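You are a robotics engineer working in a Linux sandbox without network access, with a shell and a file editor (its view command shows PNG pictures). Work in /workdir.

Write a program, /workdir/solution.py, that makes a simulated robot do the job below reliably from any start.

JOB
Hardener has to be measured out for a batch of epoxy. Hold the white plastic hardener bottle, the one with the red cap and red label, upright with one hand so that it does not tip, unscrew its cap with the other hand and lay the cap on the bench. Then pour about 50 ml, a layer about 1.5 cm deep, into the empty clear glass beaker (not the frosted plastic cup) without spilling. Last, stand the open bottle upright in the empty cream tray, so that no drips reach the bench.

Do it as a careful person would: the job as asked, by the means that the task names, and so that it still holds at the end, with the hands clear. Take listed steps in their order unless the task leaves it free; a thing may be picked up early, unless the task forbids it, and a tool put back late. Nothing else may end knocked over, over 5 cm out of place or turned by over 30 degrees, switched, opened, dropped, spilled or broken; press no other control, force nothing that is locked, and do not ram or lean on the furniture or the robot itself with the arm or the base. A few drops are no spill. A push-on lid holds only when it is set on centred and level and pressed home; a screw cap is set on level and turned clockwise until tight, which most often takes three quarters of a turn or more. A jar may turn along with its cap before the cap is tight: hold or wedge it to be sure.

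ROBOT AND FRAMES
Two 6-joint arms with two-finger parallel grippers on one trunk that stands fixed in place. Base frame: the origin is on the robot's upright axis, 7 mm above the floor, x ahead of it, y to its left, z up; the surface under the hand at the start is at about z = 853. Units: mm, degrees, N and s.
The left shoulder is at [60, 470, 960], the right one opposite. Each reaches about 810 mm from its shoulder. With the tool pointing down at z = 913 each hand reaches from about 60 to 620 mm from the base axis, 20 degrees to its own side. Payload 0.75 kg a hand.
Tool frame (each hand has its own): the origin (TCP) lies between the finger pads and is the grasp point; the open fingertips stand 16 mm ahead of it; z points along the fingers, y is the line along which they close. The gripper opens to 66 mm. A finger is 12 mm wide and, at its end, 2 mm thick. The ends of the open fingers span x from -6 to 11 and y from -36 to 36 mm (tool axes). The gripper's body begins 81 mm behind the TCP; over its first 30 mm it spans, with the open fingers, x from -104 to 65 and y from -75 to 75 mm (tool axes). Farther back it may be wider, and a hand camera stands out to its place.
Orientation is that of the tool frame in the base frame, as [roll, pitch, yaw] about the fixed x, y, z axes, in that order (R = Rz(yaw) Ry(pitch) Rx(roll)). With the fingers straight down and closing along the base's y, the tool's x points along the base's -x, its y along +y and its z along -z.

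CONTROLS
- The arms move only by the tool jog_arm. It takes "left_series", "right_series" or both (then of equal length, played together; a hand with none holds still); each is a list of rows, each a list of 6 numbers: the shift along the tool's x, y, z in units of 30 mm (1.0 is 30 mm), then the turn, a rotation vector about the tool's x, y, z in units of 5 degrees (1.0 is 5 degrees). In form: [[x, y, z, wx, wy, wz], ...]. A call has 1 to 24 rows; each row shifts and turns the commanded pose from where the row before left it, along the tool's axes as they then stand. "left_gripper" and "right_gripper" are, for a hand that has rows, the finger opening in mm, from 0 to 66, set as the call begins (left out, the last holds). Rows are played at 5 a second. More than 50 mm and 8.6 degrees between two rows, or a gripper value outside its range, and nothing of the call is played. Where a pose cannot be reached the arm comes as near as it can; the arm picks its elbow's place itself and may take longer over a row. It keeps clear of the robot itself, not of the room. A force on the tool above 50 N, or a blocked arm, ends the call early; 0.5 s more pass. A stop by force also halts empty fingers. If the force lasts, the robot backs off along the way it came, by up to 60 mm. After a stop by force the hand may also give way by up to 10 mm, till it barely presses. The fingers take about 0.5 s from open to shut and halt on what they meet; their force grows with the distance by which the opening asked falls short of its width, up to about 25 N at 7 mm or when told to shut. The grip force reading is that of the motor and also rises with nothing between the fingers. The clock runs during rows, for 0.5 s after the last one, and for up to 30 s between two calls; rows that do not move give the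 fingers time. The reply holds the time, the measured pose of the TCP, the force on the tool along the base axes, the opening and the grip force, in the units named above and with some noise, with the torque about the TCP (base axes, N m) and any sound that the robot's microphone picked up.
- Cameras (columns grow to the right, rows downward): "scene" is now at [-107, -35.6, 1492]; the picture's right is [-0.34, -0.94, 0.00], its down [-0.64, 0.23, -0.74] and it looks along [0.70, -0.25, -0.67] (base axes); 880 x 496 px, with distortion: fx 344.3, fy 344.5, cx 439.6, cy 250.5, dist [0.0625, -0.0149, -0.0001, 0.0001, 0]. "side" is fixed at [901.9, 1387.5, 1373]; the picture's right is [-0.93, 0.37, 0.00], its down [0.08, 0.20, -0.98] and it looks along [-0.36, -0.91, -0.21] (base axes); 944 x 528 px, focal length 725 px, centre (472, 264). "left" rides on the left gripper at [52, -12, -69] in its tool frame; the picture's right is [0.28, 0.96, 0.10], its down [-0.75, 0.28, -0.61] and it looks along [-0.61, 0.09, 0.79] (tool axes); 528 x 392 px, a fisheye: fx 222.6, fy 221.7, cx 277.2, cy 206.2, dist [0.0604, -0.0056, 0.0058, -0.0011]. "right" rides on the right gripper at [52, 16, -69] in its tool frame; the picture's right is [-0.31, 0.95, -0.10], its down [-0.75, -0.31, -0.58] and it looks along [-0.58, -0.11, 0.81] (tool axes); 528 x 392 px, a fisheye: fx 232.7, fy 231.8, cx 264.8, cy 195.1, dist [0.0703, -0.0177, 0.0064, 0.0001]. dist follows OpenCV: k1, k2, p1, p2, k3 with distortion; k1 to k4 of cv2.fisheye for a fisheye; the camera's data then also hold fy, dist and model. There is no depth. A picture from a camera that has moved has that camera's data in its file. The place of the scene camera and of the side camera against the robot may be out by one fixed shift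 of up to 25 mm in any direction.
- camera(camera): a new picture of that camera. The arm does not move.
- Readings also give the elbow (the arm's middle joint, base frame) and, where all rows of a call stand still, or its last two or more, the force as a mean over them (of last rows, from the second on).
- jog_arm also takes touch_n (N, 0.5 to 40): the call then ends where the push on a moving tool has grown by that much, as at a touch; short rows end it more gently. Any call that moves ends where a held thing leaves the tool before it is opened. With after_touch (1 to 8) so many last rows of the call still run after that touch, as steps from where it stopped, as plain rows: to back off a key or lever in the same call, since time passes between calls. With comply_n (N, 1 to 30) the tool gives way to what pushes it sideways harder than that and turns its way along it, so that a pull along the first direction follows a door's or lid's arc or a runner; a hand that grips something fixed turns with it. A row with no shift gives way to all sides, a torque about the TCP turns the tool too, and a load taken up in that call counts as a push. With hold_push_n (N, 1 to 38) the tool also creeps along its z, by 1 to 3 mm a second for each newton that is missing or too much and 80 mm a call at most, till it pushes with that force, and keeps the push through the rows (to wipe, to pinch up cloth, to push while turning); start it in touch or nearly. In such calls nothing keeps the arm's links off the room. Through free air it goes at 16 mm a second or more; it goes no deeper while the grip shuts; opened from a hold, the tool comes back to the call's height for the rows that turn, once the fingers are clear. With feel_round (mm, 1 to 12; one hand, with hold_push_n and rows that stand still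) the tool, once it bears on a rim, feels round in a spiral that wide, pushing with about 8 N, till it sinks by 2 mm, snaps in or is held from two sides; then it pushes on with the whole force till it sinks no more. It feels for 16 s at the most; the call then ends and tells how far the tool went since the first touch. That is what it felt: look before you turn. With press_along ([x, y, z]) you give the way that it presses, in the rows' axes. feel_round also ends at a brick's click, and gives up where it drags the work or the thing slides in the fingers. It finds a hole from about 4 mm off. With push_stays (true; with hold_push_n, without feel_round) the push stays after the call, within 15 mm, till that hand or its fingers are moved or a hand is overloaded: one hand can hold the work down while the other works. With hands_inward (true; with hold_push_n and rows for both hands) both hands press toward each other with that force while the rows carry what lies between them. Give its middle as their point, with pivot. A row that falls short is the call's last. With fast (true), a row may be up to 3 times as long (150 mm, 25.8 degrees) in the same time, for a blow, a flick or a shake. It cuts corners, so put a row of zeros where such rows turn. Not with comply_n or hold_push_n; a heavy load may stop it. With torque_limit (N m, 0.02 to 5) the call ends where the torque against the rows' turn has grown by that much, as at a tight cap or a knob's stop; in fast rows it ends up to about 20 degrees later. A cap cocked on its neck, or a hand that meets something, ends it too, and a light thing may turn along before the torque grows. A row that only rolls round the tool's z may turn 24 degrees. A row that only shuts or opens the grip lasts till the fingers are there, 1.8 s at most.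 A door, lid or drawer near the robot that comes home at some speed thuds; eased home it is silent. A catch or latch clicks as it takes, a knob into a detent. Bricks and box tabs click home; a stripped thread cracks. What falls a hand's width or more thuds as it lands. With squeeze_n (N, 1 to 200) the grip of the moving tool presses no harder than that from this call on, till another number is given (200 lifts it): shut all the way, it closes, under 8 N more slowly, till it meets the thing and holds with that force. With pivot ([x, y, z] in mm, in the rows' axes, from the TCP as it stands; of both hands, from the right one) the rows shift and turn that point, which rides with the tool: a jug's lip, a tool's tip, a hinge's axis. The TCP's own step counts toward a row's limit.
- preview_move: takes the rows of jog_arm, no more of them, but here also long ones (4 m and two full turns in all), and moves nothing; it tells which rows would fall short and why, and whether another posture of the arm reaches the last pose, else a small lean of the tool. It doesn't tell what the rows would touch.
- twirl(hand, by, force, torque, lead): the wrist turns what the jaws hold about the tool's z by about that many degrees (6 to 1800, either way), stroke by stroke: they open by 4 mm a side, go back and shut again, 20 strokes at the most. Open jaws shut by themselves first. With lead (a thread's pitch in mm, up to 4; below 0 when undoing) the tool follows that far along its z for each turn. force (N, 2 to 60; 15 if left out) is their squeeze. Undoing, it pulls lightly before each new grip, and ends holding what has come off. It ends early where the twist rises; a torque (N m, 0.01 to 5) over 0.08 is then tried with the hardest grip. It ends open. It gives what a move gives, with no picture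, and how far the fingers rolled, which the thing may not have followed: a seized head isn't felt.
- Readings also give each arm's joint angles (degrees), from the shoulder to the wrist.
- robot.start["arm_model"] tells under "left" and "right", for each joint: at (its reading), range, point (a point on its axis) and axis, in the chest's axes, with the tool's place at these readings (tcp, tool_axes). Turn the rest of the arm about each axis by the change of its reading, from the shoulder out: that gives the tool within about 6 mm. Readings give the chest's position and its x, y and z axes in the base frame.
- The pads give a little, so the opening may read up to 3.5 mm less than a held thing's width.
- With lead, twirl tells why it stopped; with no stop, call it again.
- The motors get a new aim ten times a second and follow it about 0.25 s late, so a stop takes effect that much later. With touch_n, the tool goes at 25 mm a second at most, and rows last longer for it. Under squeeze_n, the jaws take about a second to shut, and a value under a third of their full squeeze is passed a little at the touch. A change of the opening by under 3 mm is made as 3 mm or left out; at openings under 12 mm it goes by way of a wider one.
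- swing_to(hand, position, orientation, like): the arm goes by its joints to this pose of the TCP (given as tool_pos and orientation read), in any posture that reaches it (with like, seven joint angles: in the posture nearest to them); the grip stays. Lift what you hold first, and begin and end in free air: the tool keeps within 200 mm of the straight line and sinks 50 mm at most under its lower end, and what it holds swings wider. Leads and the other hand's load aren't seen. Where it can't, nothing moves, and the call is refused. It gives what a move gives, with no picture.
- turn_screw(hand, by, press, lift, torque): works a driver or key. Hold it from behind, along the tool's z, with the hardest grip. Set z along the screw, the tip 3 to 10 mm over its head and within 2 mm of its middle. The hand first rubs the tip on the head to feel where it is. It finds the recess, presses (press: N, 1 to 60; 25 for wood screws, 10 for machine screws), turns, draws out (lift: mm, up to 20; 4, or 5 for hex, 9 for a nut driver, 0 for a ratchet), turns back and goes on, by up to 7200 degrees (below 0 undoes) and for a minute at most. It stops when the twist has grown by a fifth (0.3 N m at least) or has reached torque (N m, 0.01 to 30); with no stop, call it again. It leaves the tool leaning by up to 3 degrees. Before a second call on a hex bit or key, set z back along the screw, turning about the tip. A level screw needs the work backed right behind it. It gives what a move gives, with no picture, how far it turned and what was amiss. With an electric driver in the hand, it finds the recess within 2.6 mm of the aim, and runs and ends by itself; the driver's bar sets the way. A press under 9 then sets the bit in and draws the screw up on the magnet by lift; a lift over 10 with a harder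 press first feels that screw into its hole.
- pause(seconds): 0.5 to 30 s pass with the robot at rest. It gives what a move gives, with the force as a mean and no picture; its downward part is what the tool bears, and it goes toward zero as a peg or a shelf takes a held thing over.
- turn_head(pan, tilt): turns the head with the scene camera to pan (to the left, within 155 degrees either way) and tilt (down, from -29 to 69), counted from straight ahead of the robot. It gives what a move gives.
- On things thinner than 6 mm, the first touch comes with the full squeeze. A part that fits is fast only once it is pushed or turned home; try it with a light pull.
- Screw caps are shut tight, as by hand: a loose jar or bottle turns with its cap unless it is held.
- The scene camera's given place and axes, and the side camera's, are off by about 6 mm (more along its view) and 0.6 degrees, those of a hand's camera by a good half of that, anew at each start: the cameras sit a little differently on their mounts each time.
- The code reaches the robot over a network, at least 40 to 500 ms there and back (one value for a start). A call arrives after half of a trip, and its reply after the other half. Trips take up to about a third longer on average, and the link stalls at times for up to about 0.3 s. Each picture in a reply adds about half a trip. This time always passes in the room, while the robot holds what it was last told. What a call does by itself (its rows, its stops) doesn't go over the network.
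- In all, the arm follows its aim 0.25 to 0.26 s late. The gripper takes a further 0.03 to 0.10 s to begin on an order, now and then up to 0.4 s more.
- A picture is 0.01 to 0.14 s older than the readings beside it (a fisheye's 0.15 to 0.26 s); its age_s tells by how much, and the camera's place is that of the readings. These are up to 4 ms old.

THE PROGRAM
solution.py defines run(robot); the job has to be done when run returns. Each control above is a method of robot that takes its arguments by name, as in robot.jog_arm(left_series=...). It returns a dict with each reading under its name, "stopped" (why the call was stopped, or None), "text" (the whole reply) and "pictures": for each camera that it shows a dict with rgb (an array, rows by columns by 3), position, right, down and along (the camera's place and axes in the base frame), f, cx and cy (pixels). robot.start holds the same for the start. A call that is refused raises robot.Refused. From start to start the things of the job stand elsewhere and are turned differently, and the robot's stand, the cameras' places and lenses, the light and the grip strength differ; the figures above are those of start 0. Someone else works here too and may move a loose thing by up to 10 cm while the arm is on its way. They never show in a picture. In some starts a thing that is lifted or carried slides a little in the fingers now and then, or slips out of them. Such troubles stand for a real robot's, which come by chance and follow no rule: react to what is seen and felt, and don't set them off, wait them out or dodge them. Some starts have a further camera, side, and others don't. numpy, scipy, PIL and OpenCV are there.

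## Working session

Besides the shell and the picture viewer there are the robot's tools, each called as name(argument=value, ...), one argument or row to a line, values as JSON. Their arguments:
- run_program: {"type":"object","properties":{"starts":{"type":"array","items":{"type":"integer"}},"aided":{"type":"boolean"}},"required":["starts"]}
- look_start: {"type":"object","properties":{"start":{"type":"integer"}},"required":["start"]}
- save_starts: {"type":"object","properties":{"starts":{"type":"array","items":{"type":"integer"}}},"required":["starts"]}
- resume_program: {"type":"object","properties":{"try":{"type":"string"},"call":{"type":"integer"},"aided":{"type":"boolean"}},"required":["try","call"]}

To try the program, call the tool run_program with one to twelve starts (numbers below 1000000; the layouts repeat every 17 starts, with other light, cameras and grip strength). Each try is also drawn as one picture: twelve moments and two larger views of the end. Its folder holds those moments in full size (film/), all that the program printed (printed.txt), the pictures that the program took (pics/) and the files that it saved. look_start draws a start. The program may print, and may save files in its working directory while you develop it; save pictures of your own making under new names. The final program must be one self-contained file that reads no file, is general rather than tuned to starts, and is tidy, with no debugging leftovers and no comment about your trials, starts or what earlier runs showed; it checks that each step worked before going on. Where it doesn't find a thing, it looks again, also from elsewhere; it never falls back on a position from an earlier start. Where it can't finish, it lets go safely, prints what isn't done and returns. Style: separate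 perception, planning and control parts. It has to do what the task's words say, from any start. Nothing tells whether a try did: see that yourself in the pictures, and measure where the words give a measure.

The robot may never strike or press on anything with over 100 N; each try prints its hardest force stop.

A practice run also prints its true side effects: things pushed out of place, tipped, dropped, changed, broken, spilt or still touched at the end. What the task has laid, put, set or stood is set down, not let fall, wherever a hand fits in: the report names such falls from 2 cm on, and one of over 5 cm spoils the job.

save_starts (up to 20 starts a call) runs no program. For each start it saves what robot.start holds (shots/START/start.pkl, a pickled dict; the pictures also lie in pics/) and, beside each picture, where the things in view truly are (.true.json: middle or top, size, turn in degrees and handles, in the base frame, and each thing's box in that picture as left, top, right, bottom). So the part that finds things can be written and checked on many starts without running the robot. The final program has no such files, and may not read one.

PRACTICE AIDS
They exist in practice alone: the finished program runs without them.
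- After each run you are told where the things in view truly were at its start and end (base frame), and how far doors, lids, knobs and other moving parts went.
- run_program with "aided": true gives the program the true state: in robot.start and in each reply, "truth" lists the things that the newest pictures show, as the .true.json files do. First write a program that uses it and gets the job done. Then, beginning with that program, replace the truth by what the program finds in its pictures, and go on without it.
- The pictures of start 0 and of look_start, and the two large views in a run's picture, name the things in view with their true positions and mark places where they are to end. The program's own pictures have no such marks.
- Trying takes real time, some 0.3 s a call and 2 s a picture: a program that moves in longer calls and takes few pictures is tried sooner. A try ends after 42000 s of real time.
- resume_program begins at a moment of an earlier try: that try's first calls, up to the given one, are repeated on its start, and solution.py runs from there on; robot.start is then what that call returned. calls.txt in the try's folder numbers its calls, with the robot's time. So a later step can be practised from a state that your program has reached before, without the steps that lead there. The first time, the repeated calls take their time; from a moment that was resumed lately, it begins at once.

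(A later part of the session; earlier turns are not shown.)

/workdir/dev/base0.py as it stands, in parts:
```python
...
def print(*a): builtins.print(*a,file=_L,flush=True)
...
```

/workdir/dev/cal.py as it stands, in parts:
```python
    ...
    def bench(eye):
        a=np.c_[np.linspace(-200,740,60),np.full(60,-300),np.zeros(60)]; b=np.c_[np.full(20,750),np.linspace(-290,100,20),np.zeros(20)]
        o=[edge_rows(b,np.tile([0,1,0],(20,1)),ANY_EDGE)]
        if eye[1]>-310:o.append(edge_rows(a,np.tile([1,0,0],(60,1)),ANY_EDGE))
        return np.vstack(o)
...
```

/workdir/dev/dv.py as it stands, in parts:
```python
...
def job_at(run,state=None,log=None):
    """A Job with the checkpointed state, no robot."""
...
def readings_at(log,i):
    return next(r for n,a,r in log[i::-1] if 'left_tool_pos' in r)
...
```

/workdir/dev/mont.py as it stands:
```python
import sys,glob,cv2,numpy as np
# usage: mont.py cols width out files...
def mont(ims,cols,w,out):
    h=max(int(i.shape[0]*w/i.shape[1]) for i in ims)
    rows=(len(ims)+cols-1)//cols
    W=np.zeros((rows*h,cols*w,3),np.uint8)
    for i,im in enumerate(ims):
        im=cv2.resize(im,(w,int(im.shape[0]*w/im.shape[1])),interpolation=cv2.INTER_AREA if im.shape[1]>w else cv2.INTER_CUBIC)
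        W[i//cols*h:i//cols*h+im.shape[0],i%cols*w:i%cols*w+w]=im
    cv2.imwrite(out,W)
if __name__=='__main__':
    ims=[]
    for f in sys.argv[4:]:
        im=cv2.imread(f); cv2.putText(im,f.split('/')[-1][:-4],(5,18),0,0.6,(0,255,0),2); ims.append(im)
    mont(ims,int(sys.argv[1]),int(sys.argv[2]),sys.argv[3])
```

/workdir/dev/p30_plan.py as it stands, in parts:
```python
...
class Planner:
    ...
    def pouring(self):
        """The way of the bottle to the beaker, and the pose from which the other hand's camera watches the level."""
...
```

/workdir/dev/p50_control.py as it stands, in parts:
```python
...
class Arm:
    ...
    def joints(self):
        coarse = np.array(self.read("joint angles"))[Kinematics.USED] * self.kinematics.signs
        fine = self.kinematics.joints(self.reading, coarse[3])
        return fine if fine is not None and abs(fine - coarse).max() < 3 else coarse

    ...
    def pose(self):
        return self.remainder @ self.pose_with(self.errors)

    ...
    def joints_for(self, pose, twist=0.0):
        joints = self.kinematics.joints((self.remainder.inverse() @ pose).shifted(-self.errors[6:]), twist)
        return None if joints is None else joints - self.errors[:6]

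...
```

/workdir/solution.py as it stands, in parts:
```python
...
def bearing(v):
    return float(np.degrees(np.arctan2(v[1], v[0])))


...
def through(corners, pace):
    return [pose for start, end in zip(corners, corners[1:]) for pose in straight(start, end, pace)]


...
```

```bash
cd /workdir/dev; cat p20_find.py
```

```text
def grid(reach, step):
    """Level offsets that cover a square."""
    line = np.arange(-reach, reach + step / 2, step)
    return np.stack(np.meshgrid(line, line, [0.0]), -1).reshape(-1, 3)


# Tests on a pixel's warmth, tint and brightness, each as a log ratio to that of the bench.

def is_wood(warmth, tint, brightness):
    return (np.where(warmth > 0, warmth / 0.33, warmth / 0.15) ** 2 + (tint / 0.08) ** 2 + (brightness / 0.75) ** 2) < 1


def is_see_through(warmth, tint, brightness):
    return (warmth > -0.25) & (abs(tint) < 0.12) & (abs(brightness + 0.25) < 0.45)


def is_pale(warmth, tint, brightness):
    return (warmth < -0.15) & (abs(tint) < 0.15) & (brightness > -0.15)


def is_red(warmth, tint, brightness):
    return (warmth > 0.1) & (tint > 0.25) & (brightness > -1.1)


@dataclass(eq=False)
class Thing:
    name: str
    shape: callable
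    solid: np.ndarray
    colour: callable   # a test that the pixels of its core pass
    core: np.ndarray
    balls: np.ndarray = None
    oblong: bool = False
    roaming: float = 150.0  # how far from its last place it may turn up
    support: float = 0.55   # the share of its outline that has to show when it is searched for
    heft: float = 0.0       # what it adds to the load of a shoulder, as a share of the arm's own
    usual_support: float = 0.0
    pose: Pose = None       # of the middle of its foot; None while it does not stand on the bench
    seen: bool = True       # at the last look

    @property
    def freedom(self):
        return np.diag([3.0, 3.0, 0, 0, 0, 3.0])[[0, 1, 5] if self.oblong else [0, 1]]

    def in_sight(self, view, pose):
        return float(view.shows(view.project(pose.outward(self.solid))).mean())

    def tints(self, view, pose):
        """Whether a view has this thing's colour at a pose."""
        pixels = view.project(pose.outward(self.core))
        colour = pick(self.colour(*view.tones), pixels[view.shows(pixels)])
        return len(colour) > 0.4 * len(pixels) and colour.mean() > 0.55


class Bench:
    """What the head camera has shown: the things of the job, the bare wood and the room that other things take."""

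    CELL, CORNER, SIZE = 6.0, np.array([80.0, -660.0, 0.0]), (140, 230, 66)

    def __init__(self):
        self.height = 858.0
        self.eye = None
        self.bottle = Thing("bottle", bottle_outline, np.vstack([BODY_SOLID, NECK_SOLID]), is_pale,
                            lathe(((5, 15), (25, 15), (80, 8))), BOTTLE_BALLS, support=0.45, heft=0.16)
        self.beaker = Thing("beaker", beaker_outline, BEAKER_SOLID, is_see_through,
                            lathe(((10, 20), (35, 20), (60, 20))), support=0.44)
        self.tray = Thing("tray", tray_outline, TRAY_SOLID, is_pale, grid(45, 9) * [1.5, 1, 0] + 10 * UP, oblong=True)
        self.cap = Thing("cap", cap_outline, CAP_SOLID, is_red, circle(8, 10), CAP_BALLS, roaming=350)
        self.cells = np.stack(np.meshgrid(*map(np.arange, self.SIZE[:2]), [0], indexing="ij"), -1)[:, :, 0] * self.CELL + self.CORNER
        self.bare = np.zeros(self.SIZE[:2], bool)
        self.relief = np.zeros(self.SIZE[:2], np.float32)
        self._room = self._gaps = None

    @property
    def middle(self):
        return np.array([480.0, 30.0, self.height])

    @property
    def things(self):
        return [thing for thing in (self.bottle, self.beaker, self.tray, self.cap) if thing.pose]

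    def below(self, pose):
        return Pose([*pose.place[:2], self.height])

    def relate(self, view, balls):
        """Give a view the warmth, tint and brightness of its pixels against the wood, and hide the robot's balls in it."""
        tones = np.log(blur(view.rgb, 0.8) + 8) @ np.float32([[1, 0, -1], [0.5, -1, 0.5], [1 / 3] * 3]).T
        robot, pixels = view.cover_balls(balls, 25), view.project(self.middle + grid(120, 4) * [1, 2.5, 0])
        samples = pick(tones, pixels[view.shows(pixels)])
        warm = samples[:, 0] > np.percentile(samples[:, 0], 90) - 0.2
        view.tones = warmth, _, brightness = np.moveaxis(tones - np.median(samples[warm], axis=0), -1, 0)
        view.hidden = widen(robot & (warmth < -0.15) & (brightness < -0.2), 3)
        return view

    def confirms(self, view, thing, fit):
        return fit.support > thing.support and thing.tints(view, fit.pose)

    def shows_capped(self, view):
        return self.cap.tints(view, self.bottle.pose.shifted(CAP_SEAT * UP))

    def search(self, view, thing, middle, reach, depth=0.0):
        """Search a square of the bench for a thing; depth is the doubt about its distance from the camera."""
        colour = thing.colour(*view.tones)
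        offsets, found = grid(50, 5 if thing.oblong else 10 / 3), []
        for place in middle + grid(100 * np.ceil(reach / 100 - 0.5), 100):
            for heading in np.arange(0, 180, 7.5) if thing.oblong else [0]:
                pose = Pose(place, turn([0, 0, heading]))
                points, normals, kinds = place_outline(view, thing.shape, pose, whole=True)
                score = view.edge_match(kinds, view.project(points + offsets[:, None]), normals, 1.5 if thing.oblong else 1).mean(1)
                score *= 0.2 + pick(colour, view.project(pose.outward(thing.core[::5]) + offsets[:, None])).mean(1)
                found.append((score.max(), pose.shifted(offsets[score.argmax()])))
        fits = []
        for _, pose in sorted(found, key=lambda entry: -entry[0])[:5]:
            along = np.r_[depth * unit(pose.place - view.pose.place), 0, 0, 0]
            fits.append(fit_pose([view], thing.shape, pose, np.vstack([thing.freedom, along])))
        dbg('  search', thing.name, [(round(f.support, 2), f.pose.place.round().tolist(), bool(self.confirms(view, thing, f))) for f in fits])
        return max((fit for fit in fits if self.confirms(view, thing, fit)), key=lambda fit: fit.support, default=None)

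    def discover(self, view):
        """Find the things of the job, and by their size in the picture the bench's height. Tells if all were found."""
        things = (self.bottle, self.tray, self.beaker)
        fits = [self.search(view, thing, self.middle, 450, depth=20) for thing in things]
        if not all(fits):
            return False
        self.height = float(np.average([fit.pose.place[2] for fit in fits], weights=(2, 2, 1)))
        for thing, fit in zip(things, fits):
            ray = fit.pose.outward(thing.solid.mean(0)) - view.pose.place
            guess = fit.pose.shifted(ray * (self.height - fit.pose.place[2]) / ray[2])
            thing.pose, thing.usual_support = fit_pose([view], thing.shape, guess, thing.freedom).pose, fit.support
        return True

    def track(self, view, thing):
        """Find a thing again, if it is to be seen. Tells how far it has moved."""
        fit, sight = fit_pose([view], thing.shape, thing.pose, thing.freedom), thing.in_sight(view, thing.pose)
        staying = fit.support if np.linalg.norm(fit.steps) < 1.5 else 0.0
        thing.seen = staying > WEAK_SUPPORT and sight > 0.3
        if not thing.seen or staying < max(thing.support, 0.8 * thing.usual_support):
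            dbg('  track doubt', thing.name, round(fit.support, 2), fit.steps, 'sight', round(sight, 2))
            found = self.search(view, thing, thing.pose.place, thing.roaming)
            if found and found.support * thing.in_sight(view, found.pose) > staying * sight + 0.1:
                fit, thing.seen = found, True
        dbg('  track', thing.name, round(fit.support, 2), fit.pose.place - thing.pose.place, 'sight', round(sight, 2), thing.seen)
        moved = float(np.linalg.norm(fit.pose.place - thing.pose.place)) if thing.seen else 0.0
        if moved > 2.5:
            thing.pose = fit.pose
        return moved

    def chart(self, view, covered):
        """Map the bare wood, and how high anything else may stand on each cell; covered cells stay as they were."""
        known = view.cover(*(thing.pose.outward(thing.solid) for thing in self.things), margin=4)
        foreign = cv2.morphologyEx(np.uint8(~is_wood(*view.tones)), cv2.MORPH_OPEN, disc(1))
        foreign = (cv2.morphologyEx(foreign, cv2.MORPH_CLOSE, disc(2)) > 0) & ~known
        pixels = view.project(self.cells + self.height * UP)
        seen = view.shows(pixels) & ~pick(covered, pixels)
        self.bare = np.where(seen, pick(~foreign & ~known & (view.tones[2] > -0.45), pixels), self.bare)
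        labels = ndimage.label(cv2.erode(np.uint8(self.bare), disc(2)))[0]
        largest = labels == np.argmax(np.bincount(labels.ravel(), minlength=2)[1:]) + 1
        top = cv2.fillConvexPoly(np.zeros(labels.shape, np.uint8), cv2.convexHull(cv2.findNonZero(np.uint8(largest))), 1)
        self.bare &= widen(top, 2)
        rising = np.maximum.accumulate(top > 0)
        self.relief[~rising] = 0
        for height in np.arange(0, self.SIZE[2], 0.5) * self.CELL:
            pixels = view.project(self.cells[rising] + (self.height + height) * UP)
            seen = view.shows(pixels) & ~pick(covered, pixels)
            going = seen & pick(foreign, pixels)
            self.relief[rising] = np.where(seen & ~going, height, np.maximum(self.relief[rising], height))
            rising[rising] = going
        self.eye, self._room, self._gaps = view.pose.place, None, None

    def footprint(self, thing):
        corners = (thing.pose.outward(thing.solid) - self.CORNER)[:, 1::-1] / self.CELL
        return cv2.fillConvexPoly(np.zeros(self.SIZE[:2], np.uint8), cv2.convexHull(np.round(corners).astype(np.int32)), 1) > 0

    def room(self, places):
        """The distance from places on the bench to the nearest cell that is neither bare nor under the bottle."""
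        if self._room is None:
            free = self.bare | widen(self.footprint(self.bottle), 2) if self.bottle.pose else self.bare
            self._room = ndimage.distance_transform_edt(free) * self.CELL
        return pick(self._room, (places - self.CORNER)[..., 1::-1] / self.CELL)

    def gaps(self, balls):
        """The distance from balls to all that stands on the bench, the bottle aside. Bulky things may have handles."""
        if self._gaps is None:
            relief = cv2.dilate(self.relief, disc(1))
            for thing in self.things:
                if thing is not self.bottle:
                    relief = np.maximum(relief, self.footprint(thing) * thing.solid[:, 2].max())
            heights = np.arange(self.SIZE[2]) * self.CELL
            bulky = cv2.morphologyEx(np.uint8(self.relief > 200), cv2.MORPH_OPEN, np.ones((3, 20), np.uint8))
            taken = (heights < relief[..., None]) | (widen(bulky, 7)[..., None] & (heights > 130))
            self._gaps = np.float32(ndimage.distance_transform_edt(~taken) * self.CELL)
        index = (balls[:, :3] - self.CORNER - self.height * UP) / self.CELL
        return ndimage.map_coordinates(self._gaps, index.T, order=1, mode="nearest") - balls[:, 3]


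class Gauge:
    """Measures the hardener in the beaker by the edges that come into the picture of a camera that stands still.

    Its colour changes with what it mirrors. Its surface always shows as a new edge on the near and the far wall.
    """

    STEP = 0.25
    HEIGHTS = np.arange(-16, 46, STEP)
    SHIFTS = np.arange(-9, 9.1, 1.5)  # of the beaker, across the view
    PUDDLE = 3.5                      # the depth at which the hardener covers the floor

    def __init__(self, view, foot, depth):
        facing = bearing(view.pose.place - foot)
        arcs = BEAKER_BORE * np.array([[level(facing + side + a) for a in range(-66, 67, 4)] for side in (0, 180)])
        places = foot + self.SHIFTS[:, None, None] * level(facing + 90) + self.HEIGHTS[:, None] * UP
        self.walls = view.project(places[:, :, None] + arcs[:, None, None])
        self.floor = view.cover(foot + circle(BEAKER_FLOOR + depth, BEAKER_BORE), margin=3)
        self.upward = np.float32(unit(view.project(foot + 10 * UP) - view.project(foot)))
        self.first = self.slopes(view)
        self.first_near = self.profiles(np.linalg.norm(self.first, axis=-1))[0]
        self.before = self.depth = depth
        self.near_sum = np.zeros(self.first_near.shape)
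        self.votes = np.zeros(len(self.SHIFTS))

    def slopes(self, view):
        return gradient(np.log(blur(view.rgb, 0.7) + 8)) @ self.upward

    def new_edges(self, view):
        slopes = self.slopes(view)
        now, first, change = (np.linalg.norm(s, axis=-1) for s in (slopes, self.first, slopes - self.first))
        return np.minimum(now, np.maximum(change - 0.3 * first, 0))

    def profiles(self, edges):
        """The clarity of edges on the near and the far wall, by shift and height."""
        rows = sample(np.sqrt(edges), self.walls.reshape(-1, *self.walls.shape[3:])).mean(1)
        return rows.reshape(self.walls.shape[:3])

    def bottom(self, shift):
        """The height of the floor's near edge, which lies about where the new edges begin."""
        near = self.near_sum[shift]
        guess = BEAKER_FLOOR if self.before else self.HEIGHTS[np.argmax(near > 0.45 * near.max())] + 1
        return self.HEIGHTS[np.argmax(self.first_near[shift] * np.exp(-((self.HEIGHTS - guess) / 3.5) ** 2))]

    def read(self, view):
        edges = self.new_edges(view)
        near, far = self.profiles(edges)
        noise = np.percentile([near, far], 10)
        near, far = np.maximum(near - noise, 0), np.maximum(far - noise, 0)
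        wet = float((cv2.medianBlur(edges, 3)[self.floor] > 0.04 + 2.5 * noise ** 2).mean())
        far = ndimage.maximum_filter1d(far, 7)
        rings = near * np.maximum(far - 0.5 * ndimage.shift(far, (0, -5 / self.STEP), order=0, mode="nearest"), 0)
        rings /= 1 + (np.maximum(self.HEIGHTS - BEAKER_FLOOR - self.depth - 8, 0) / 6) ** 2
        dbg('     gauge wet %.3f ring %.4f noise %.3f' % (wet, rings.max(), noise))
        if self.depth == self.before and wet < 0.04:
            return self.depth
        self.depth = max(self.depth, self.PUDDLE * min(1.0, 2 * wet))
        if rings.max() > 0.02:
            self.votes += rings.max(1)
            self.near_sum += near * rings.max()
            shift = np.argmax(self.votes)
            top, bottom = self.HEIGHTS[np.argmax(rings[shift])], self.bottom(shift)
            dbg('     gauge shift %.1f top %.2f bottom %.2f' % (self.SHIFTS[shift], top, bottom))
            self.depth = max(min(self.depth, self.PUDDLE), float(top - bottom))
        return self.depth
```

```bash
cd /workdir/dev; cat p10_view.py; cat x_common.py rec.py; cat lg
```

```text
# ======================================================================================
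# Perception
# ======================================================================================

RED_EDGE, PALE_EDGE, ANY_EDGE, DARK_LINE = range(4)
WEAK_SUPPORT = 0.3  # a thing counts as seen where it is expected if this share of its outline shows


def blur(image, sigma):
    return cv2.GaussianBlur(image, (0, 0), sigma)


def sample(image, pixels):
    """Bilinear samples at a 2D array of pixels; zero outside of the picture."""
    return cv2.remap(image, np.clip(pixels, -1e4, 1e4).astype(np.float32), None, cv2.INTER_LINEAR)


def pick(image, pixels):
    """The values at the nearest pixels."""
    x, y = np.moveaxis(np.clip(np.round(pixels), 0, np.array(image.shape[1::-1]) - 1).astype(int), -1, 0)
    return image[y, x]


def disc(radius):
    return cv2.getStructuringElement(cv2.MORPH_ELLIPSE, (2 * radius + 1,) * 2)


def widen(mask, margin):
    return cv2.dilate(mask.astype(np.uint8), disc(margin)) > 0


def gradient(image):
    return np.stack([cv2.Scharr(image, -1, 1, 0), cv2.Scharr(image, -1, 0, 1)], -1) / 32


class View:
    """A picture with its lens and the pose of its camera."""

    def __init__(self, picture, correction=Pose()):
        self.rgb = np.asarray(picture["rgb"], np.float32)
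        u, _, vt = np.linalg.svd(np.array([picture[k] for k in ("right", "down", "along")], float).T)
        self.pose = correction @ Pose(picture["position"], u @ vt)
        self.focal = np.array([picture["f"], picture.get("fy", picture["f"])], float)
        self.centre = np.array([picture["cx"], picture["cy"]], float)
        self.fisheye = picture.get("model") == "fisheye"
        self.lens = np.r_[picture.get("dist", []), np.zeros(5)][:5]
        self.hidden = np.zeros(self.rgb.shape[:2], bool)  # pixels that the robot covers
        self.tones = None                                 # see Bench.relate
        self._blurred = {}

    def project(self, points):
        x, y, z = np.moveaxis(self.pose.inward(points), -1, 0)
        k = self.lens
        if self.fisheye:
            radius = np.maximum(np.hypot(x, y), 1e-9)
            angle = np.minimum(np.arctan2(radius, z), 1.7)
            s = angle * angle
            gain = angle * (1 + s * (k[0] + s * (k[1] + s * (k[2] + s * k[3])))) / radius
            u, v = x * gain, y * gain
        else:
            x, y = x / np.maximum(z, 1), y / np.maximum(z, 1)
            s = np.minimum(x * x + y * y, 2.5)
            gain = 1 + s * (k[0] + s * (k[1] + s * k[4]))
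            u = x * gain + 2 * k[2] * x * y + k[3] * (s + 2 * x * x)
            v = y * gain + 2 * k[3] * x * y + k[2] * (s + 2 * y * y)
        return np.stack([u, v], -1) * self.focal + self.centre

    def shows(self, pixels):
        size = np.array(self.rgb.shape[1::-1])
        return np.all((pixels > 2) & (pixels < size - 3), axis=-1) & ~pick(self.hidden, pixels)

    def cover(self, *clouds, margin=0):
        """The pixels of convex solids, each given by points."""
        mask = np.zeros(self.hidden.shape, np.uint8)
        for cloud in clouds:
            cv2.fillConvexPoly(mask, cv2.convexHull(np.round(self.project(cloud)).astype(np.int32)), 1)
        return widen(mask, margin)

    def cover_balls(self, balls, spare):
        return self.cover(*(ball[:3] + (ball[3] + spare) * BALL_SOLID for ball in balls))

    def hide_before(self, place, balls):
        """Hide those balls that are nearer to the camera than a place."""
        local = self.pose.inward(balls[:, :3])
        nearer = np.linalg.norm(local, axis=1) < np.linalg.norm(place - self.pose.place)
        self.hidden |= self.cover_balls(balls[nearer & (local[:, 2] > balls[:, 3])], -3)
        return self

    @cached_property
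    def _fields(self):
        """For each kind of edge, its direction at every pixel, scaled by its clarity (0 to 1).

        Edges without a bright and a dark side are stored by their doubled angle.
        """
        image = blur(self.rgb, 0.8)
        red, green, blue = np.moveaxis(image, -1, 0)
        light = blur(image.mean(2), 5)[..., None] + 40
        gx, gy = np.moveaxis(gradient(image), -1, 0)
        spread = np.stack([(gx * gx - gy * gy).mean(2), 2 * (gx * gy).mean(2)], -1)
        spread /= np.sqrt(np.linalg.norm(spread, axis=-1, keepdims=True)) + 1e-6
        bend = gradient(gradient(image.mean(2)))
        valley = np.stack([bend[..., 0, 0] - bend[..., 1, 1], 2 * bend[..., 0, 1]], -1)
        valley *= (bend[..., 0, 0] + bend[..., 1, 1] > 0)[..., None]
        fields = []
        for field, faint in ((-gradient(red - 2 * green + blue), 0.04), (gradient(red - blue), 0.025),
                             (spread, 0.025), (valley, 0.012)):
            field = field / light
            strongest = cv2.dilate(np.linalg.norm(field, axis=-1), np.ones((5, 5), np.uint8))
            fields.append(field / np.hypot(strongest, faint)[..., None])
        return fields

    def edge_match(self, kinds, pixels, normals, sigma=0):
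        """How well the picture shows each expected edge; pixels is (tries, edges, 2)."""
        match = np.zeros(pixels.shape[:2], np.float32)
        for kind in np.unique(kinds):
            if (kind, sigma) not in self._blurred:
                field = self._fields[kind]
                self._blurred[kind, sigma] = blur(field, sigma) * np.float32(np.hypot(1, sigma / 1.2)) if sigma else field
            own = kinds == kind
            nx, ny = normals[own].T
            wanted = np.c_[nx, ny] if kind in (RED_EDGE, PALE_EDGE) else np.c_[nx * nx - ny * ny, 2 * nx * ny]
            match[:, own] = (sample(self._blurred[kind, sigma], pixels[:, own]) * wanted).sum(-1)
        return match


# An outline is an array with one row for each piece of edge: point (3), tangent (3), kind.
# Seen from the eye, the thing lies to the right of the tangent.

def edge_rows(points, tangents, kind):
    return np.c_[points, unit(tangents), np.broadcast_to(kind, len(points))]


def flatten(points, eye, towards):
    """Perspective coordinates of points for an eye that looks at a given place."""
    local = (points - eye) @ turn_between(UP, towards - eye + [1e-3, 0, 0])
    return (1000 * local[:, :2] / np.maximum(local[:, 2:], 1)).astype(np.float32)


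def silhouette(cloud, eye, kind, count):
    flat = flatten(cloud, eye, cloud.mean(0))
    hull = cv2.convexHull(flat, returnPoints=False)[:, 0]
    hull = np.r_[hull, hull[0]]
    run = np.r_[0, np.cumsum(np.linalg.norm(np.diff(flat[hull], axis=0), axis=1))]
    at = (np.arange(count) + 0.5) * run[-1] / count

    def along(s):
        return np.stack([np.interp(s, run, c) for c in cloud[hull].T], -1)

    half = 0.3 * run[-1] / count
    return edge_rows(along(at), along(at + half) - along(at - half), kind)


def outside(outline, cloud, eye):
    """The part of an outline that is not seen against a convex solid."""
    hull = cv2.convexHull(flatten(cloud, eye, cloud.mean(0)))
    flat = flatten(outline[:, :3], eye, cloud.mean(0))
    return outline[[cv2.pointPolygonTest(hull, tuple(map(float, p)), False) < 0 for p in flat]]


def ring(height, radius, kind, count, sense=1):
    points = circle(height, radius, count)
    return edge_rows(points, sense * np.cross(UP, points), kind)


def facing(outline, eye):
    """The part of a ring on an upright cylinder that faces the eye."""
    points = outline[:, :3]
    return outline[(unit(points * [1, 1, 0]) * unit(eye - points)).sum(1) > 0.25]


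def lathe(profile, count=48):
    return np.vstack([circle(height, radius, count) for height, radius in profile])


BODY_SOLID = lathe(BOTTLE_PROFILE)
COLLAR_SOLID = lathe([(height, COLLAR_RADIUS) for height in COLLAR_BAND])
NECK_SOLID = lathe(((COLLAR_BAND[1], MOUTH_RADIUS), (BOTTLE_HEIGHT, MOUTH_RADIUS)))
CAP_SOLID = lathe(((0, CAP_RADIUS), (CAP_HEIGHT - 1, CAP_RADIUS), (CAP_HEIGHT, CAP_RADIUS - 1)))
BEAKER_SOLID = lathe(((0, BEAKER_RADIUS - 1), (BEAKER_HEIGHT, BEAKER_RADIUS - 1)))
TRAY_SOLID = np.vstack([lathe(((1, TRAY_CORNER), (TRAY_HEIGHT, TRAY_CORNER)), 16) + [*(TRAY_HALF - TRAY_CORNER) * (x, y), 0]
                        for x in (-1, 1) for y in (-1, 1)])
BALL_SOLID = lathe([(np.cos(a), np.sin(a)) for a in np.linspace(0, np.pi, 7)], 12)


def bottle_outline(eye, capped=True):
    head, kind = (CAP_SOLID + CAP_SEAT * UP, RED_EDGE) if capped else (NECK_SOLID, ANY_EDGE)
    sides = outside(silhouette(BODY_SOLID, eye, ANY_EDGE, 90), np.vstack([head, COLLAR_SOLID]), eye)
    top, radii = outside(silhouette(head, eye, kind, 44), COLLAR_SOLID, eye), (COLLAR_RADIUS, MOUTH_RADIUS)
    if eye[2] < COLLAR_BAND[0]:
        top, radii = outside(top, BODY_SOLID, eye), radii[::-1]
    rings = [ring(height, BOTTLE_RADIUS, RED_EDGE, 48, sense) for height, sense in zip(LABEL_BAND, (-1, 1))]
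    rings += [ring(height, radius, RED_EDGE, 28, sense) for height, radius, sense in zip(COLLAR_BAND, radii, (-1, 1))]
    return np.vstack([sides, top] + [facing(each, eye) for each in rings[:4 - capped]])


def cap_outline(eye):
    return silhouette(CAP_SOLID, eye, RED_EDGE, 50)


def beaker_outline(eye):
    walls = silhouette(BEAKER_SOLID, eye, ANY_EDGE, 40)
    return np.vstack([ring(BEAKER_HEIGHT, BEAKER_RADIUS, DARK_LINE, 64), walls[walls[:, 2] < BEAKER_HEIGHT - 5]])


def tray_outline(eye):
    return silhouette(TRAY_SOLID, eye, PALE_EDGE, 80)


def finger_outline(eye):
    rows = []
    for side in (-1, 1):
        for a, b in FINGER_EDGES * [1, side, 1]:
            share = np.linspace(0.08, 0.92, int(np.linalg.norm(b - a) / 3.5) + 3)[:, None]
            rows.append(edge_rows(a + share * (b - a), np.tile(b - a, (len(share), 1)), ANY_EDGE))
    return np.vstack(rows)


def place_outline(view, shape, pose, whole=False):
    """The visible (or whole) outline of a thing: its points, their normals in the picture and their kinds."""
    outline = shape(pose.inward(view.pose.place))
    points = pose.outward(outline[:, :3])
    pixels = view.project(points)
    tangents = unit(view.project(points + 0.1 * outline[:, 3:6] @ pose.axes.T) - pixels)
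    seen = view.shows(pixels) | whole
    return points[seen], (tangents[:, ::-1] * [1, -1])[seen], outline[seen, 6].astype(int)


def nudged(pose, step, pivot):
    """The pose after a shift (3) and a turn (3) about a pivot."""
    rotation = turn(step[3:])
    return Pose(pivot + rotation @ (pose.place - pivot) + step[:3], rotation @ pose.axes)


class Sighting:
    """A shape's outline in one picture: its pixels, and how they move with each row of freedom."""

    OFFSETS = np.arange(-3, 3.01, 0.125)

    def __init__(self, view, shape, pose, freedom, pivot):
        points, self.normals, self.kinds = place_outline(view, shape, pose)
        moves = freedom[:, None, :3] + np.cross(np.radians(freedom[:, None, 3:]), points - pivot)
        self.view, self.pixels = view, view.project(points)
        self.slopes = (view.project(points + 1e-3 * moves) - self.pixels) * 1e3

    def match(self, tries, sigma):
        return self.view.edge_match(self.kinds, self.pixels + np.tensordot(tries, self.slopes, 1), self.normals, sigma)

    def equations(self, tolerance):
        """For each point: the trust in the nearest edge, the gap to it, and how each freedom closes that gap."""
        match = self.view.edge_match(self.kinds, self.pixels + self.OFFSETS[:, None, None] * self.normals, self.normals)
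        gaps = self.OFFSETS[match.argmax(0)]
        weights = np.clip(2 * match.max(0) - 0.5, 0, 1) * np.clip(1 - (gaps / (1.5 * tolerance)) ** 2, 0, 1) ** 2
        return np.vstack([weights, gaps, (self.slopes * self.normals).sum(-1)])


def sightings(views, *model):
    return [sighting for sighting in (Sighting(view, *model) for view in views) if len(sighting.pixels) >= 12]


def search_pose(views, shape, pose, freedom, pivot, rng):
    """Coarse to fine random search for the pose whose outline lies best on the edges."""
    spread, total = np.eye(len(freedom)), np.zeros(len(freedom))
    for sigma in (6, 4, 2.5, 1.5, 1):
        seen = sightings(views, shape, pose, freedom, pivot)
        if not seen or sigma > max(1, *(np.sqrt((each.slopes ** 2).sum(0).mean()) for each in seen)):
            continue
        best = np.zeros(len(freedom))
        for _ in range(2):
            tries = rng.multivariate_normal(best, spread, 1200)
            score = np.hstack([each.match(tries, sigma) for each in seen]).mean(1)
            elite = tries[np.argsort(0.004 * ((tries + total) ** 2).sum(1) - score)[:40]]
            best, spread = elite[:15].mean(0), 1.6 * np.atleast_2d(np.cov(elite.T)) + 0.01 * spread
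        pose, total = nudged(pose, best @ freedom, pivot), total + best
    return pose, total


@dataclass
class Fit:
    pose: Pose
    support: float          # the share of the outline that the pictures confirm
    steps: np.ndarray       # how much of each freedom was used
    covariance: np.ndarray  # of the steps


def fit_pose(views, shape, guess, freedom, pivot=None, attempts=2):
    """Fit a shape to pictures. Each row of freedom is a likely shift (3) and turn (3) from the guess."""
    pivot = guess.place if pivot is None else pivot
    fits = []
    for attempt in range(attempts):
        pose, total = search_pose(views, shape, guess, freedom, pivot, np.random.default_rng(attempt))
        support, certainty = 0.0, np.eye(len(freedom))
        for tolerance in (2.5, 2, 1.5, 1.5, 1.2, 1.2, 1.2):
            seen = sightings(views, shape, pose, freedom, pivot)
            if not seen:
                break
            equations = np.hstack([each.equations(tolerance) for each in seen])
            weights, gaps, rows = equations[0], equations[1], equations[2:]
            certainty = (rows * weights) @ rows.T + np.eye(len(rows))
            step = np.linalg.solve(certainty, rows @ (weights * gaps) - total)
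            pose, total, support = nudged(pose, step @ freedom, pivot), total + step, float(weights.mean())
        fits.append(Fit(pose, support, total, np.linalg.inv(certainty)))
    return max(fits, key=lambda fit: fit.support)


def together(things):
    """One shape made of several things."""
    def outline(eye):
        parts = [(thing.shape(thing.pose.inward(eye)), thing.pose) for thing in things]
        return np.vstack([np.c_[pose.outward(rows[:, :3]), rows[:, 3:6] @ pose.axes.T, rows[:, 6]] for rows, pose in parts])
    return outline


def truth():
    T=REC.truth
    if not T: return []
    out=['| T']
    b=T.get('hardener bottle'); c=T.get('hardener bottle cap'); k=T.get('lab beaker'); y=T.get('finished tray')
    if b: out+=['b',b['centre'],'yaw',b['yaw'],'tilt',b['tilt'],'foot',b['foot_top_z'][0]]
    if c: out+=['cap',c['centre'],c['yaw'],c['tilt']]
    if b and k and b['tilt']>20: out+=['rel',np.array(b['centre'])-[*k['centre'][:2],k['foot_top_z'][0]]+2*level(k['yaw'])]
    if b and y:
        p=Pose([*y['centre'][:2],y['foot_top_z'][0]],turn([0,0,y['yaw']])).inward(b['centre'])-[0,0,74]
        if abs(p).max()<80: out+=['intray',p]
    return out
def _enc(v):
    if isinstance(v,Pose): return ('POSE',v.place,v.axes)
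    return v
def _dec(v):
    return Pose(v[1],v[2]) if isinstance(v,tuple) and len(v)==3 and isinstance(v[0],str) and v[0]=='POSE' else v
def _objs(job): b=job.bench; return [job,job.left,job.right,b,b.bottle,b.beaker,b.tray,b.cap]
def checkpoint(job,setback=False):
    import zlib,base64
    st=[{k:_enc(v) for k,v in o.__dict__.items() if not k.startswith('_') and k not in('cells','solid','core','support','heft','roaming','balls') and (v is None or isinstance(v,(Pose,np.ndarray,float,int,bool,np.bool_)))} for o in _objs(job)]
    for k,a in ((1,job.left),(2,job.right)): st[k]['load']=a.load and a.load.name
    st[0]['setback']=setback
    n=len(REC.log)-1+globals().get('BASE',0)
    open(f'state{n}.py','w').write(f'\nBASE={n}\nSTATE='+repr(base64.b64encode(zlib.compress(pickle.dumps(st))))+'\n')
    return f'STATE {n} t={job.rig.readings["time_s"]}'
def restore(job):
    import zlib,base64
    if 'STATE' in globals():
        for o,s in zip(_objs(job),pickle.loads(zlib.decompress(base64.b64decode(STATE)))):
            for k,v in s.items(): k in('in_tray','support') or setattr(o,k,_dec(v))
        job.mark_opened(job.opened)
        for a in job.arms: a.load=a.load and getattr(job.bench,a.load)
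        if job.setback: job.back_off()
def mark_gauge(job):
    R=job.right; c=R.pose@R.mount@R.reading.inverse(); n=len(REC.log)-1
    pickle.dump(dict(corr=(c.place,c.axes),beaker=job.bench.beaker.pose.place,first=n,depth=job.depth),open(f'gauge{n}.pkl','wb')); return n


# ---- development recorder ----
import builtins, pickle, traceback
_L = open('dev.txt', 'w')
def dbg(*a): builtins.print(*a, file=_L, flush=True)
np.set_printoptions(precision=1, suppress=True, linewidth=200)
class Rec:
    def __init__(s, r): s._r = r; s.start = r.start; s.Refused = r.Refused; s.log = [('start', {}, s.pack(r.start))]; s.truth = {}; s.note(r.start)
    def pack(s, r):
        r = dict(r); r['pictures'] = {c: dict(p, rgb=cv2.imencode('.png', p['rgb'])[1]) for c, p in r.get('pictures', {}).items()}; return r
    def note(s, r): s.truth.update({t['name']: t for t in r.get('truth') or []})
    def __getattr__(s, name):
        def f(**k):
            r = getattr(s._r, name)(**k); s.log.append((name, k, s.pack(r))); s.note(r)
            if r.get('stopped'): dbg('  STOP', len(s.log) - 1, name, r['stopped'])
            for key in r:
                if 'sound' in key or 'heard' in key: dbg('  SOUND', len(s.log) - 1, r[key])
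            return r
        return f
_run = run
def run(robot):
    global REC
    REC = Rec(robot)
    try: _run(REC)
    except BaseException: dbg(traceback.format_exc()); raise
    finally: pickle.dump(REC.log, open('log.pkl', 'wb'))
#!/bin/bash
grep -v "track \|search\|  down\|gauge\|^SAG\|  dose\|  settle" /workdir/runs/$1/dev.txt | sed 's/\.0\b//g; s/  */ /g; s/, / /g' | cut -c1-${2:-170}
```

```bash
cd /workdir/dev; ./lg 015_start54 200 | tail -70; cat cl.py
```

```text
 inspect bottle 0.57 tcp in thing [ 0.3 -0.9 80. ] axis [-56.3 -0.5 -10.8] slid [-0.4 0.1 -0.4] 0.1
 inspect bottle 0.55 tcp in thing [ 0.5 -0.9 80.2] axis [-56.3 -0.4 -10.8] slid [ 0.2 -0. 0.2] 0.1
 inspect bottle 0.58 tcp in thing [ 0.3 -1.1 80.3] axis [-56.3 -0.4 -10.9] slid [-0.2 -0.2 0.1] 0.1
 inspect bottle 0.54 tcp in thing [ 0.6 -1.1 80.6] axis [-56.3 -0.5 -10.8] slid [0.3 0. 0.3] 0.1
 inspect bottle 0.57 tcp in thing [ 0.8 -0.8 80.9] axis [-56.3 -0.4 -10.8] slid [0.2 0.3 0.3] 0.1
 inspect bottle 0.58 tcp in thing [ 0.6 -0.8 80.3] axis [-56.3 -0.4 -10.7] slid [-0.2 0. -0.6] 0.2
carried [ 349.8 221.7 1019.1] [-0.2 0.7 -1.1] [ -57.6 -22.4 140.1 107.8 36.3 -116.6] | T b [350 221 1073] yaw 92 tilt 1 foot 999 cap [371 -265 878] -52 0
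 learn right 0.61 moved [ 0.1 2.9 -1.4] [-0. -1.1 0. ] chi 1.8
SETBACK 188 something on the bench has been moved | T b [350 221 1073] yaw 92 tilt 1 foot 999 cap [371 -265 878] -52 0
# STATE 187 t=262.5
 plan to the beaker 8
 plan to watch the beaker 4.4
 inspect bottle 0.56 tcp in thing [ 0.6 -0.9 80.7] axis [-56.3 -0.4 -10.7] slid [ 0. -0.1 0.4] 0
SETBACK 197 the left arm cannot reach [ 405. 231. 1131.] | T b [351 221 1115] yaw 92 tilt 1 foot 1041 cap [371 -265 878] -52 0
# STATE 196 t=275.6
 plan to the beaker 6.5
 plan to watch the beaker 4.4
 inspect bottle 0.58 tcp in thing [ 0.7 -0.7 80.6] axis [-56.3 -0.4 -10.7] slid [ 0.1 0.2 -0.1] 0
SETBACK 203 the left arm cannot reach [ 405. 230. 1132.] | T b [350 221 1114] yaw 92 tilt 2 foot 1039 cap [371 -265 878] -52 0
# STATE 202 t=281.8
 plan to the beaker 6.4
 plan to watch the beaker 4.4
 inspect bottle 0.58 tcp in thing [ 0.8 -1. 80.5] axis [-56.3 -0.4 -10.7] slid [ 0.1 -0.3 -0.1] 0
SETBACK 209 the left arm cannot reach [ 405. 231. 1130.] | T b [350 221 1114] yaw 92 tilt 2 foot 1039 cap [371 -265 878] -52 0
# STATE 208 t=287.8
 plan to the beaker 6.5
 plan to watch the beaker 4.4
 inspect bottle 0.58 tcp in thing [ 0.8 -0.7 80.7] axis [-56.3 -0.4 -10.7] slid [0. 0.3 0.2] 0.1
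SETBACK 215 the left arm cannot reach [ 405. 231. 1131.] | T b [350 222 1113] yaw 93 tilt 2 foot 1037 cap [371 -265 878] -52 0
# STATE 214 t=293.9
 plan to the beaker 6.5
 plan to watch the beaker 4.4
 inspect bottle 0.57 tcp in thing [ 0.5 -1. 80.7] axis [-56.3 -0.4 -10.7] slid [-0.3 -0.3 0. ] 0
SETBACK 221 the left arm cannot reach [ 405. 231. 1130.] | T b [350 222 1111] yaw 93 tilt 3 foot 1036 cap [371 -265 878] -52 0
# STATE 220 t=300.2
 plan to the beaker 6.5
 plan to watch the beaker 4.4
 inspect bottle 0.58 tcp in thing [ 0.5 -1. 80.7] axis [-56.3 -0.4 -10.7] slid [ 0. -0. 0.] 0
SETBACK 227 the left arm cannot reach [ 405. 231. 1128.] | T b [350 222 1111] yaw 93 tilt 3 foot 1036 cap [371 -265 878] -52 0
# STATE 226 t=306.5
 plan to the beaker 6.5
 plan to watch the beaker 4.4
 inspect bottle 0.58 tcp in thing [ 0.7 -1. 80.9] axis [-56.3 -0.4 -10.6] slid [ 0.2 -0. 0.1] 0.1
SETBACK 233 the left arm cannot reach [ 405. 231. 1128.] | T b [350 222 1111] yaw 93 tilt 3 foot 1036 cap [371 -265 878] -52 0
# STATE 232 t=312.4
 plan to the beaker 6.6
 plan to watch the beaker 4.4
 inspect bottle 0.59 tcp in thing [ 1.1 -1.1 81.9] axis [-56.4 -0.5 -10.4] slid [ 0.5 -0.1 1. ] 0.2
SETBACK 239 the left arm cannot reach [ 405. 231. 1129.] | T b [349 223 1110] yaw 93 tilt 3 foot 1034 cap [371 -265 878] -52 0
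# STATE 238 t=318.4
 plan to the beaker 6.3
 plan to watch the beaker 4.4
 inspect bottle 0.59 tcp in thing [ 0.8 -1.1 80.4] axis [-56.3 -0.4 -10.7] slid [-0.3 0.1 -1.5] 0.3
SETBACK 245 the left arm cannot reach [ 404. 231. 1128.] | T b [349 223 1108] yaw 93 tilt 4 foot 1032 cap [371 -265 878] -52 0
# STATE 244 t=324.5
 plan to the beaker 6.4
 plan to watch the beaker 4.4
 inspect bottle 0.59 tcp in thing [ 0.5 -1.3 80.8] axis [-56.3 -0.4 -10.6] slid [-0.3 -0.3 0.3] 0.1
SETBACK 251 the left arm cannot reach [ 404. 232. 1126.] | T b [349 223 1106] yaw 93 tilt 4 foot 1030 cap [371 -265 878] -52 0
# STATE 250 t=330.6
 plan to put the bottle down 1.4
 plan to carry the bottle 0.6
 inspect bottle 0.59 tcp in thing [ 1.1 -0.9 80.8] axis [-56.3 -0.4 -10.6] slid [0.6 0.4 0.1] 0.1
 inspect bottle 0.67 tcp in thing [ 2.3 -0.8 81.6] axis [-56.4 -0. -9.9] slid [1.2 0.1 0.7] 0.7
 inspect bottle 0.65 tcp in thing [ 2.2 -1. 81.7] axis [-56.4 0.1 -10. ] slid [-0.1 -0.2 0.1] 0.1
 inspect bottle 0.62 tcp in thing [ 2.1 -0.8 81.9] axis [-56.4 0.1 -9.9] slid [-0. 0.2 0.2] 0
 inspect bottle 0.62 tcp in thing [ 2.2 -0.7 81.8] axis [-56.4 0.1 -10. ] slid [ 0.1 0.1 -0.1] 0.1
carried [299.9 322.3 914.8] [-0.6 -1. 0.3] [ -63.9 -22.7 166. 114. 58.4 -142.2] | T b [303 324 971] yaw 103 tilt 1 foot 896 cap [371 -265 878] -52 0
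set down bottle [306.4 323.3 885.6] | T b [307 326 944] yaw 104 tilt 0 foot 870 cap [371 -265 878] -52 0
left bottle [306.3 328.3 885.6] | T b [307 326 944] yaw 104 tilt 0 foot 870 cap [371 -265 878] -52 0
from dv import *
log=pickle.load(open(glob.glob(f'/workdir/runs/{sys.argv[1]}/log.pkl')[-1],'rb'))
for i in range(int(sys.argv[2]),min(len(log),int(sys.argv[3])+1)):
    n,a,r=log[i]; T={t['name']:t for t in r.get('truth') or []}
    d=' '.join(f'{k}={len(v) if k.endswith("series") else np.round(v,1) if not isinstance(v,str) else v}' for k,v in a.items() if k not in('like','orientation'))
    o=f'{i} {n} {d}'
    if 'time_s' in r and n!='camera':
        h='right' if 'right_series' in a or a.get('hand')=='right' else 'left'
        o+=f" t={r['time_s']} {r[h+'_tool_pos']} w={r[h+'_gripper_width']} gf={r[h+'_grip_force']} F={r[h+'_force']}"
    for k in ('hardener bottle','hardener bottle cap'):
        if k in T and n!='camera': o+=f" |{k[-3:]} {T[k]['centre']} t{T[k]['tilt']}"
    if r.get('stopped'): o+=' STOP '+r['stopped'][:70]
    for k in r:
        if 'sound' in k or 'heard' in k: o+=f' {k}:{r[k]}'
    print(o.replace('.0,',',').replace('.0]',']').replace(', ',' '))
```

```bash
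cd /workdir/dev; cat dv.py; cat t4.py | head -60; ls ../runs/015_start54
```

```text
import sys,glob,pickle,json,os,time
sys.path.insert(0,'/workdir/dev')
for _f in sorted(glob.glob('/workdir/dev/p[0-9][0-9]_*.py')): exec(compile(open(_f).read(),_f,'exec'))
from mont import mont
np.set_printoptions(precision=1,suppress=True,linewidth=200)
def tool(r,h): return Pose(r[h+'_tool_pos'],Rotation.from_euler('xyz',r[h+'_orientation'],degrees=True).as_matrix())
def truth_of(r): return {t['name']:t for t in r['truth']}
def tpose(t): return Pose([*t['centre'][:2],t['foot_top_z'][0]],turn([0,0,t['yaw']]))
def overlay(view,items,S=2,crop=None,text=None):
    im=cv2.resize(view.rgb.astype(np.uint8)[...,::-1],None,fx=S,fy=S,interpolation=cv2.INTER_CUBIC); allp=[]
    for shape,pose in items:
        P,N,K=place_outline(view,shape,pose); px=(view.project(P)+0.5)*S-0.5; allp.append(px)
        for p,n,k in zip(px,N,K):
            cv2.circle(im,tuple(np.round(p*16).astype(int)),16,[(0,255,0),(255,0,0),(255,0,255),(0,255,255)][k],-1,cv2.LINE_AA,4)
    if crop is not None and len(np.vstack(allp)):
        a=np.vstack(allp); c=(a.min(0)+a.max(0))/2; h=int((a.max(0)-a.min(0)).max()/2+crop*S)
        im=cv2.getRectSubPix(im,(2*h,2*h),(float(c[0]),float(c[1])))
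    if text: cv2.putText(im,text,(5,int(im.shape[0]/16)),0,im.shape[0]/600,(0,255,0),max(1,im.shape[0]//350))
    return im
def load(run):
    log=pickle.load(open(glob.glob(f'/workdir/runs/{run}/log.pkl')[-1],'rb'))
    for n,a,r in log:
        for p in r.get('pictures',{}).values(): p['rgb']=cv2.imdecode(p['rgb'],1)
    return log
def all_truth(log):
    T={}
    for n,a,r in log: T.update({t['name']:t for t in r.get('truth') or []})
    return T
dbg=print
def restore(arms,state):
    for a,s in zip(arms,state):
        for k,v in s.items(): setattr(a,k,Pose(*v) if isinstance(getattr(a,k),Pose) else np.array(v))
def job_at(run,state=None,log=None):
    """A Job with the checkpointed state, no robot."""
    import zlib,base64
    log=log or load(run)
    class Rb: start=log[0][2]
    J=Job(Rb); d=glob.glob(f'/workdir/runs/{run}')[-1]
    ns=sorted(int(f.split('state')[-1][:-3]) for f in glob.glob(d+'/state*.py'))
    n=ns[state] if state is not None and state<5 else state or ns[-1]
    g={}; exec(open(f'{d}/state{n}.py' if n in ns else f'{d}/replay/state{n}.py').read(),g)
    b=J.bench
    for o,s in zip([J,J.left,J.right,b,b.bottle,b.beaker,b.tray,b.cap],pickle.loads(zlib.decompress(base64.b64decode(g['STATE'])))):
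        for k,v in s.items(): k in('in_tray','support') or setattr(o,k,Pose(v[1],v[2]) if isinstance(v,tuple) and len(v)==3 and isinstance(v[0],str) else v)
    J.mark_opened(J.opened)
    for a in J.arms: a.load=a.load and getattr(b,a.load)
    return J,log
def readings_at(log,i):
    return next(r for n,a,r in log[i::-1] if 'left_tool_pos' in r)
def gauge_seq(run,which=-1):
    d=glob.glob(f'/workdir/runs/{run}')[-1]; log=pickle.load(open(d+'/log.pkl','rb'))
    D=sorted((pickle.load(open(f,'rb')) for f in glob.glob(d+'/gauge*.pkl')),key=lambda D:D['first'])[which]
    idx=[]
    for i in range(D['first'],len(log)):
        n,a,r=log[i]
        if 'right_series' in a or a.get('hand')=='right': break
        if n=='camera' and a['camera']=='right': idx.append(i)
    V=[View(dict(log[i][2]['pictures']['right'],rgb=cv2.imdecode(log[i][2]['pictures']['right']['rgb'],1)),Pose(*D['corr'])) for i in idx]
    return V,D,[(i,readings_at(log,i)['time_s'],-readings_at(log,i)['left_joint angles'][6]) for i in idx]
def unroll(v,foot,k=6,top=30):
    facing=bearing(v.pose.place-foot); X=np.arange(-42,42,1/k); H=np.arange(top,-8,-1/k)
    P=foot+X[:,None]*level(facing+90)+np.sqrt(np.clip(32.5**2-X**2,0,None))[:,None]*level(facing)+H[:,None,None]*UP
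    im=cv2.remap(v.rgb,v.project(P).astype(np.float32),None,cv2.INTER_CUBIC); im=np.clip((im/np.median(im)-1)*190+125,0,255).astype(np.uint8)[...,::-1].copy()
    for h in range(-5,top):
        y=int((top-h)*k); cv2.line(im,(42*k,y),(42*k+(12 if h%5==0 else 4),y),(0,255,0) if h else (0,0,255))
    return im
from dv import *
import dv
msgs=[]
dv.dbg=lambda *a: msgs.append(a)
S=[int(a) for a in sys.argv[1:]] or range(19,36)
def setq(rig,arm,pose):
    q=arm.joints_for(pose); p=arm.kinematics.pose(q); h=arm.hand
    rig.readings=dict(rig.readings); rig.readings[h+'_tool_pos']=p.place; rig.readings[h+'_orientation']=Rotation.from_matrix(p.axes).as_euler('xyz',degrees=True); rig.readings[h+'_joint angles']=np.insert(q*arm.kinematics.signs,2,0)
for s in S:
    log=load(f'00[89]_start{s}'); T=all_truth(log); t0=time.time(); msgs.clear()
    class Rb:
        Refused=KeyError
        start=log[0][2]
        def camera(camera): return log[4+['scene','left','right'].index(camera)][2]
    J=Job(Rb); L,R,B,P=J.left,J.right,J.bench,J.planner
    J.rig.picture=Rb.start['pictures'].get
    for a in (L,R): a.calibrate_camera()
    del J.rig.picture
    J.rig.readings=log[3][2]; v=J.look(); B.discover(v); J.chart(v)
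    for a in (L,R): a.register(B.things,60)
    reg=[(m[2],m[4].round().tolist(),m[-1]) for m in msgs if m[0]=='  learn']; msgs.clear()
    try:
        out=''
        w=P.workplace(True); out+=f'move {(w-B.bottle.pose.place)[:2]}'
        if w is not B.bottle.pose.place:
            g=P.fetching(w); out+=f' dip {90-angle_between(g[0].z,-UP):.0f}'; setq(J.rig,R,g[0]); R.load,R.held=B.bottle,g[0].inverse()@B.bottle.pose; c=cheapest([P.route(R,g[1])],'x'); B.bottle.pose=Pose(w); B._room=None
        g=P.hold(); setq(J.rig,L,g); L.load=B.bottle; L.held=held=g.inverse()@B.bottle.pose; out+=f' hold {bearing(g.z)-P.outward(L,w):.0f}'
        u=P.unscrewing(); u=rolled(u,-90); R.load=B.cap; R.held=hc=u.inverse()@Pose(w+136*UP); setq(J.rig,R,u.shifted(33*UP))
        c=P.resting(R); B.cap.pose=c[-1]@hc; B._gaps=None; out+=f' cap {(B.cap.pose.place-w)[:2].round()}'; P.retrieving(); setq(J.rig,R,PARKED['right'])
        c,wa=P.pouring(); k=B.beaker.pose.place; out+=f' pour hd {bearing(c[-1].z):.0f} h {c[1].place[2]-c[0].place[2]:.0f} z {c[-1].place[2]-k[2]-94-75:.0f} watch {bearing(wa.z):.0f} {90-angle_between(wa.z,-UP):.0f} {np.linalg.norm((wa.place-k)[:2]):.0f}'
        setq(J.rig,L,c[-1]); B.bottle.pose=None; c=P.resting(L,124); out+=f' aside {c[-1].place[:2].round()}'; c=P.tray_route(); out+=f' tray hd {bearing(c[-1].z):.0f} {B.tray.pose.inward((c[-1]@held).place)[:2].round()}'
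        o=P.lookout(c); out+=f' look {bearing(o.z):.0f} {np.linalg.norm((o.place-B.tray.pose.place)[:2]):.0f}'
    except Trouble as e: out+=' TROUBLE '+str(e)
    print(s,[(r[0],float(r[2])) for r in reg],out,[float(m[2]) for m in msgs if m[0]=='  plan'],round(time.time()-t0),flush=True)
calls.txt
dev.txt
film
film.png
log.pkl
pics
printed.txt
solution.py
state102.py
state126.py
state139.py
state187.py
state196.py
state202.py
state208.py
state214.py
state220.py
state226.py
state232.py
state238.py
state244.py
state250.py
state8.py
```

```bash
cd /workdir/dev; cat > /tmp/a54.py <<'E'
from dv import *
J,log=job_at('015_start54',196)
J.rig.readings=readings_at(log,196)
L=J.left
print(L.kinematics.limits, L.joints, J.bench.beaker.pose.place)
c,w=J.planner.pouring()
for p in c: print(p.place, bearing(p.z))
for pace in (40,12):
    tw=L.joints[3]; print('pace',pace)
    for p in through(c,pace):
        q=L.joints_for(p,tw)
        print(p.place,q)
        if q is None: break
        tw=q[3]
E
PYTHONPATH=. python3 /tmp/a54.py
```

```text
Traceback (most recent call last):
  File "/tmp/a54.py", line 1, in <module>
    from dv import *
  File "/workdir/dev/dv.py", line 3, in <module>
    for _f in sorted(glob.glob('/workdir/dev/p[0-9][0-9]_*.py')): exec(compile(open(_f).read(),_f,'exec'))
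                                                                  ~~~~^^^^^^^^^^^^^^^^^^^^^^^^^^^^^^^^^^^^
  File "/workdir/dev/p00_head.py", line 9, in <module>
    import cv2
ModuleNotFoundError: No module named 'cv2'
```

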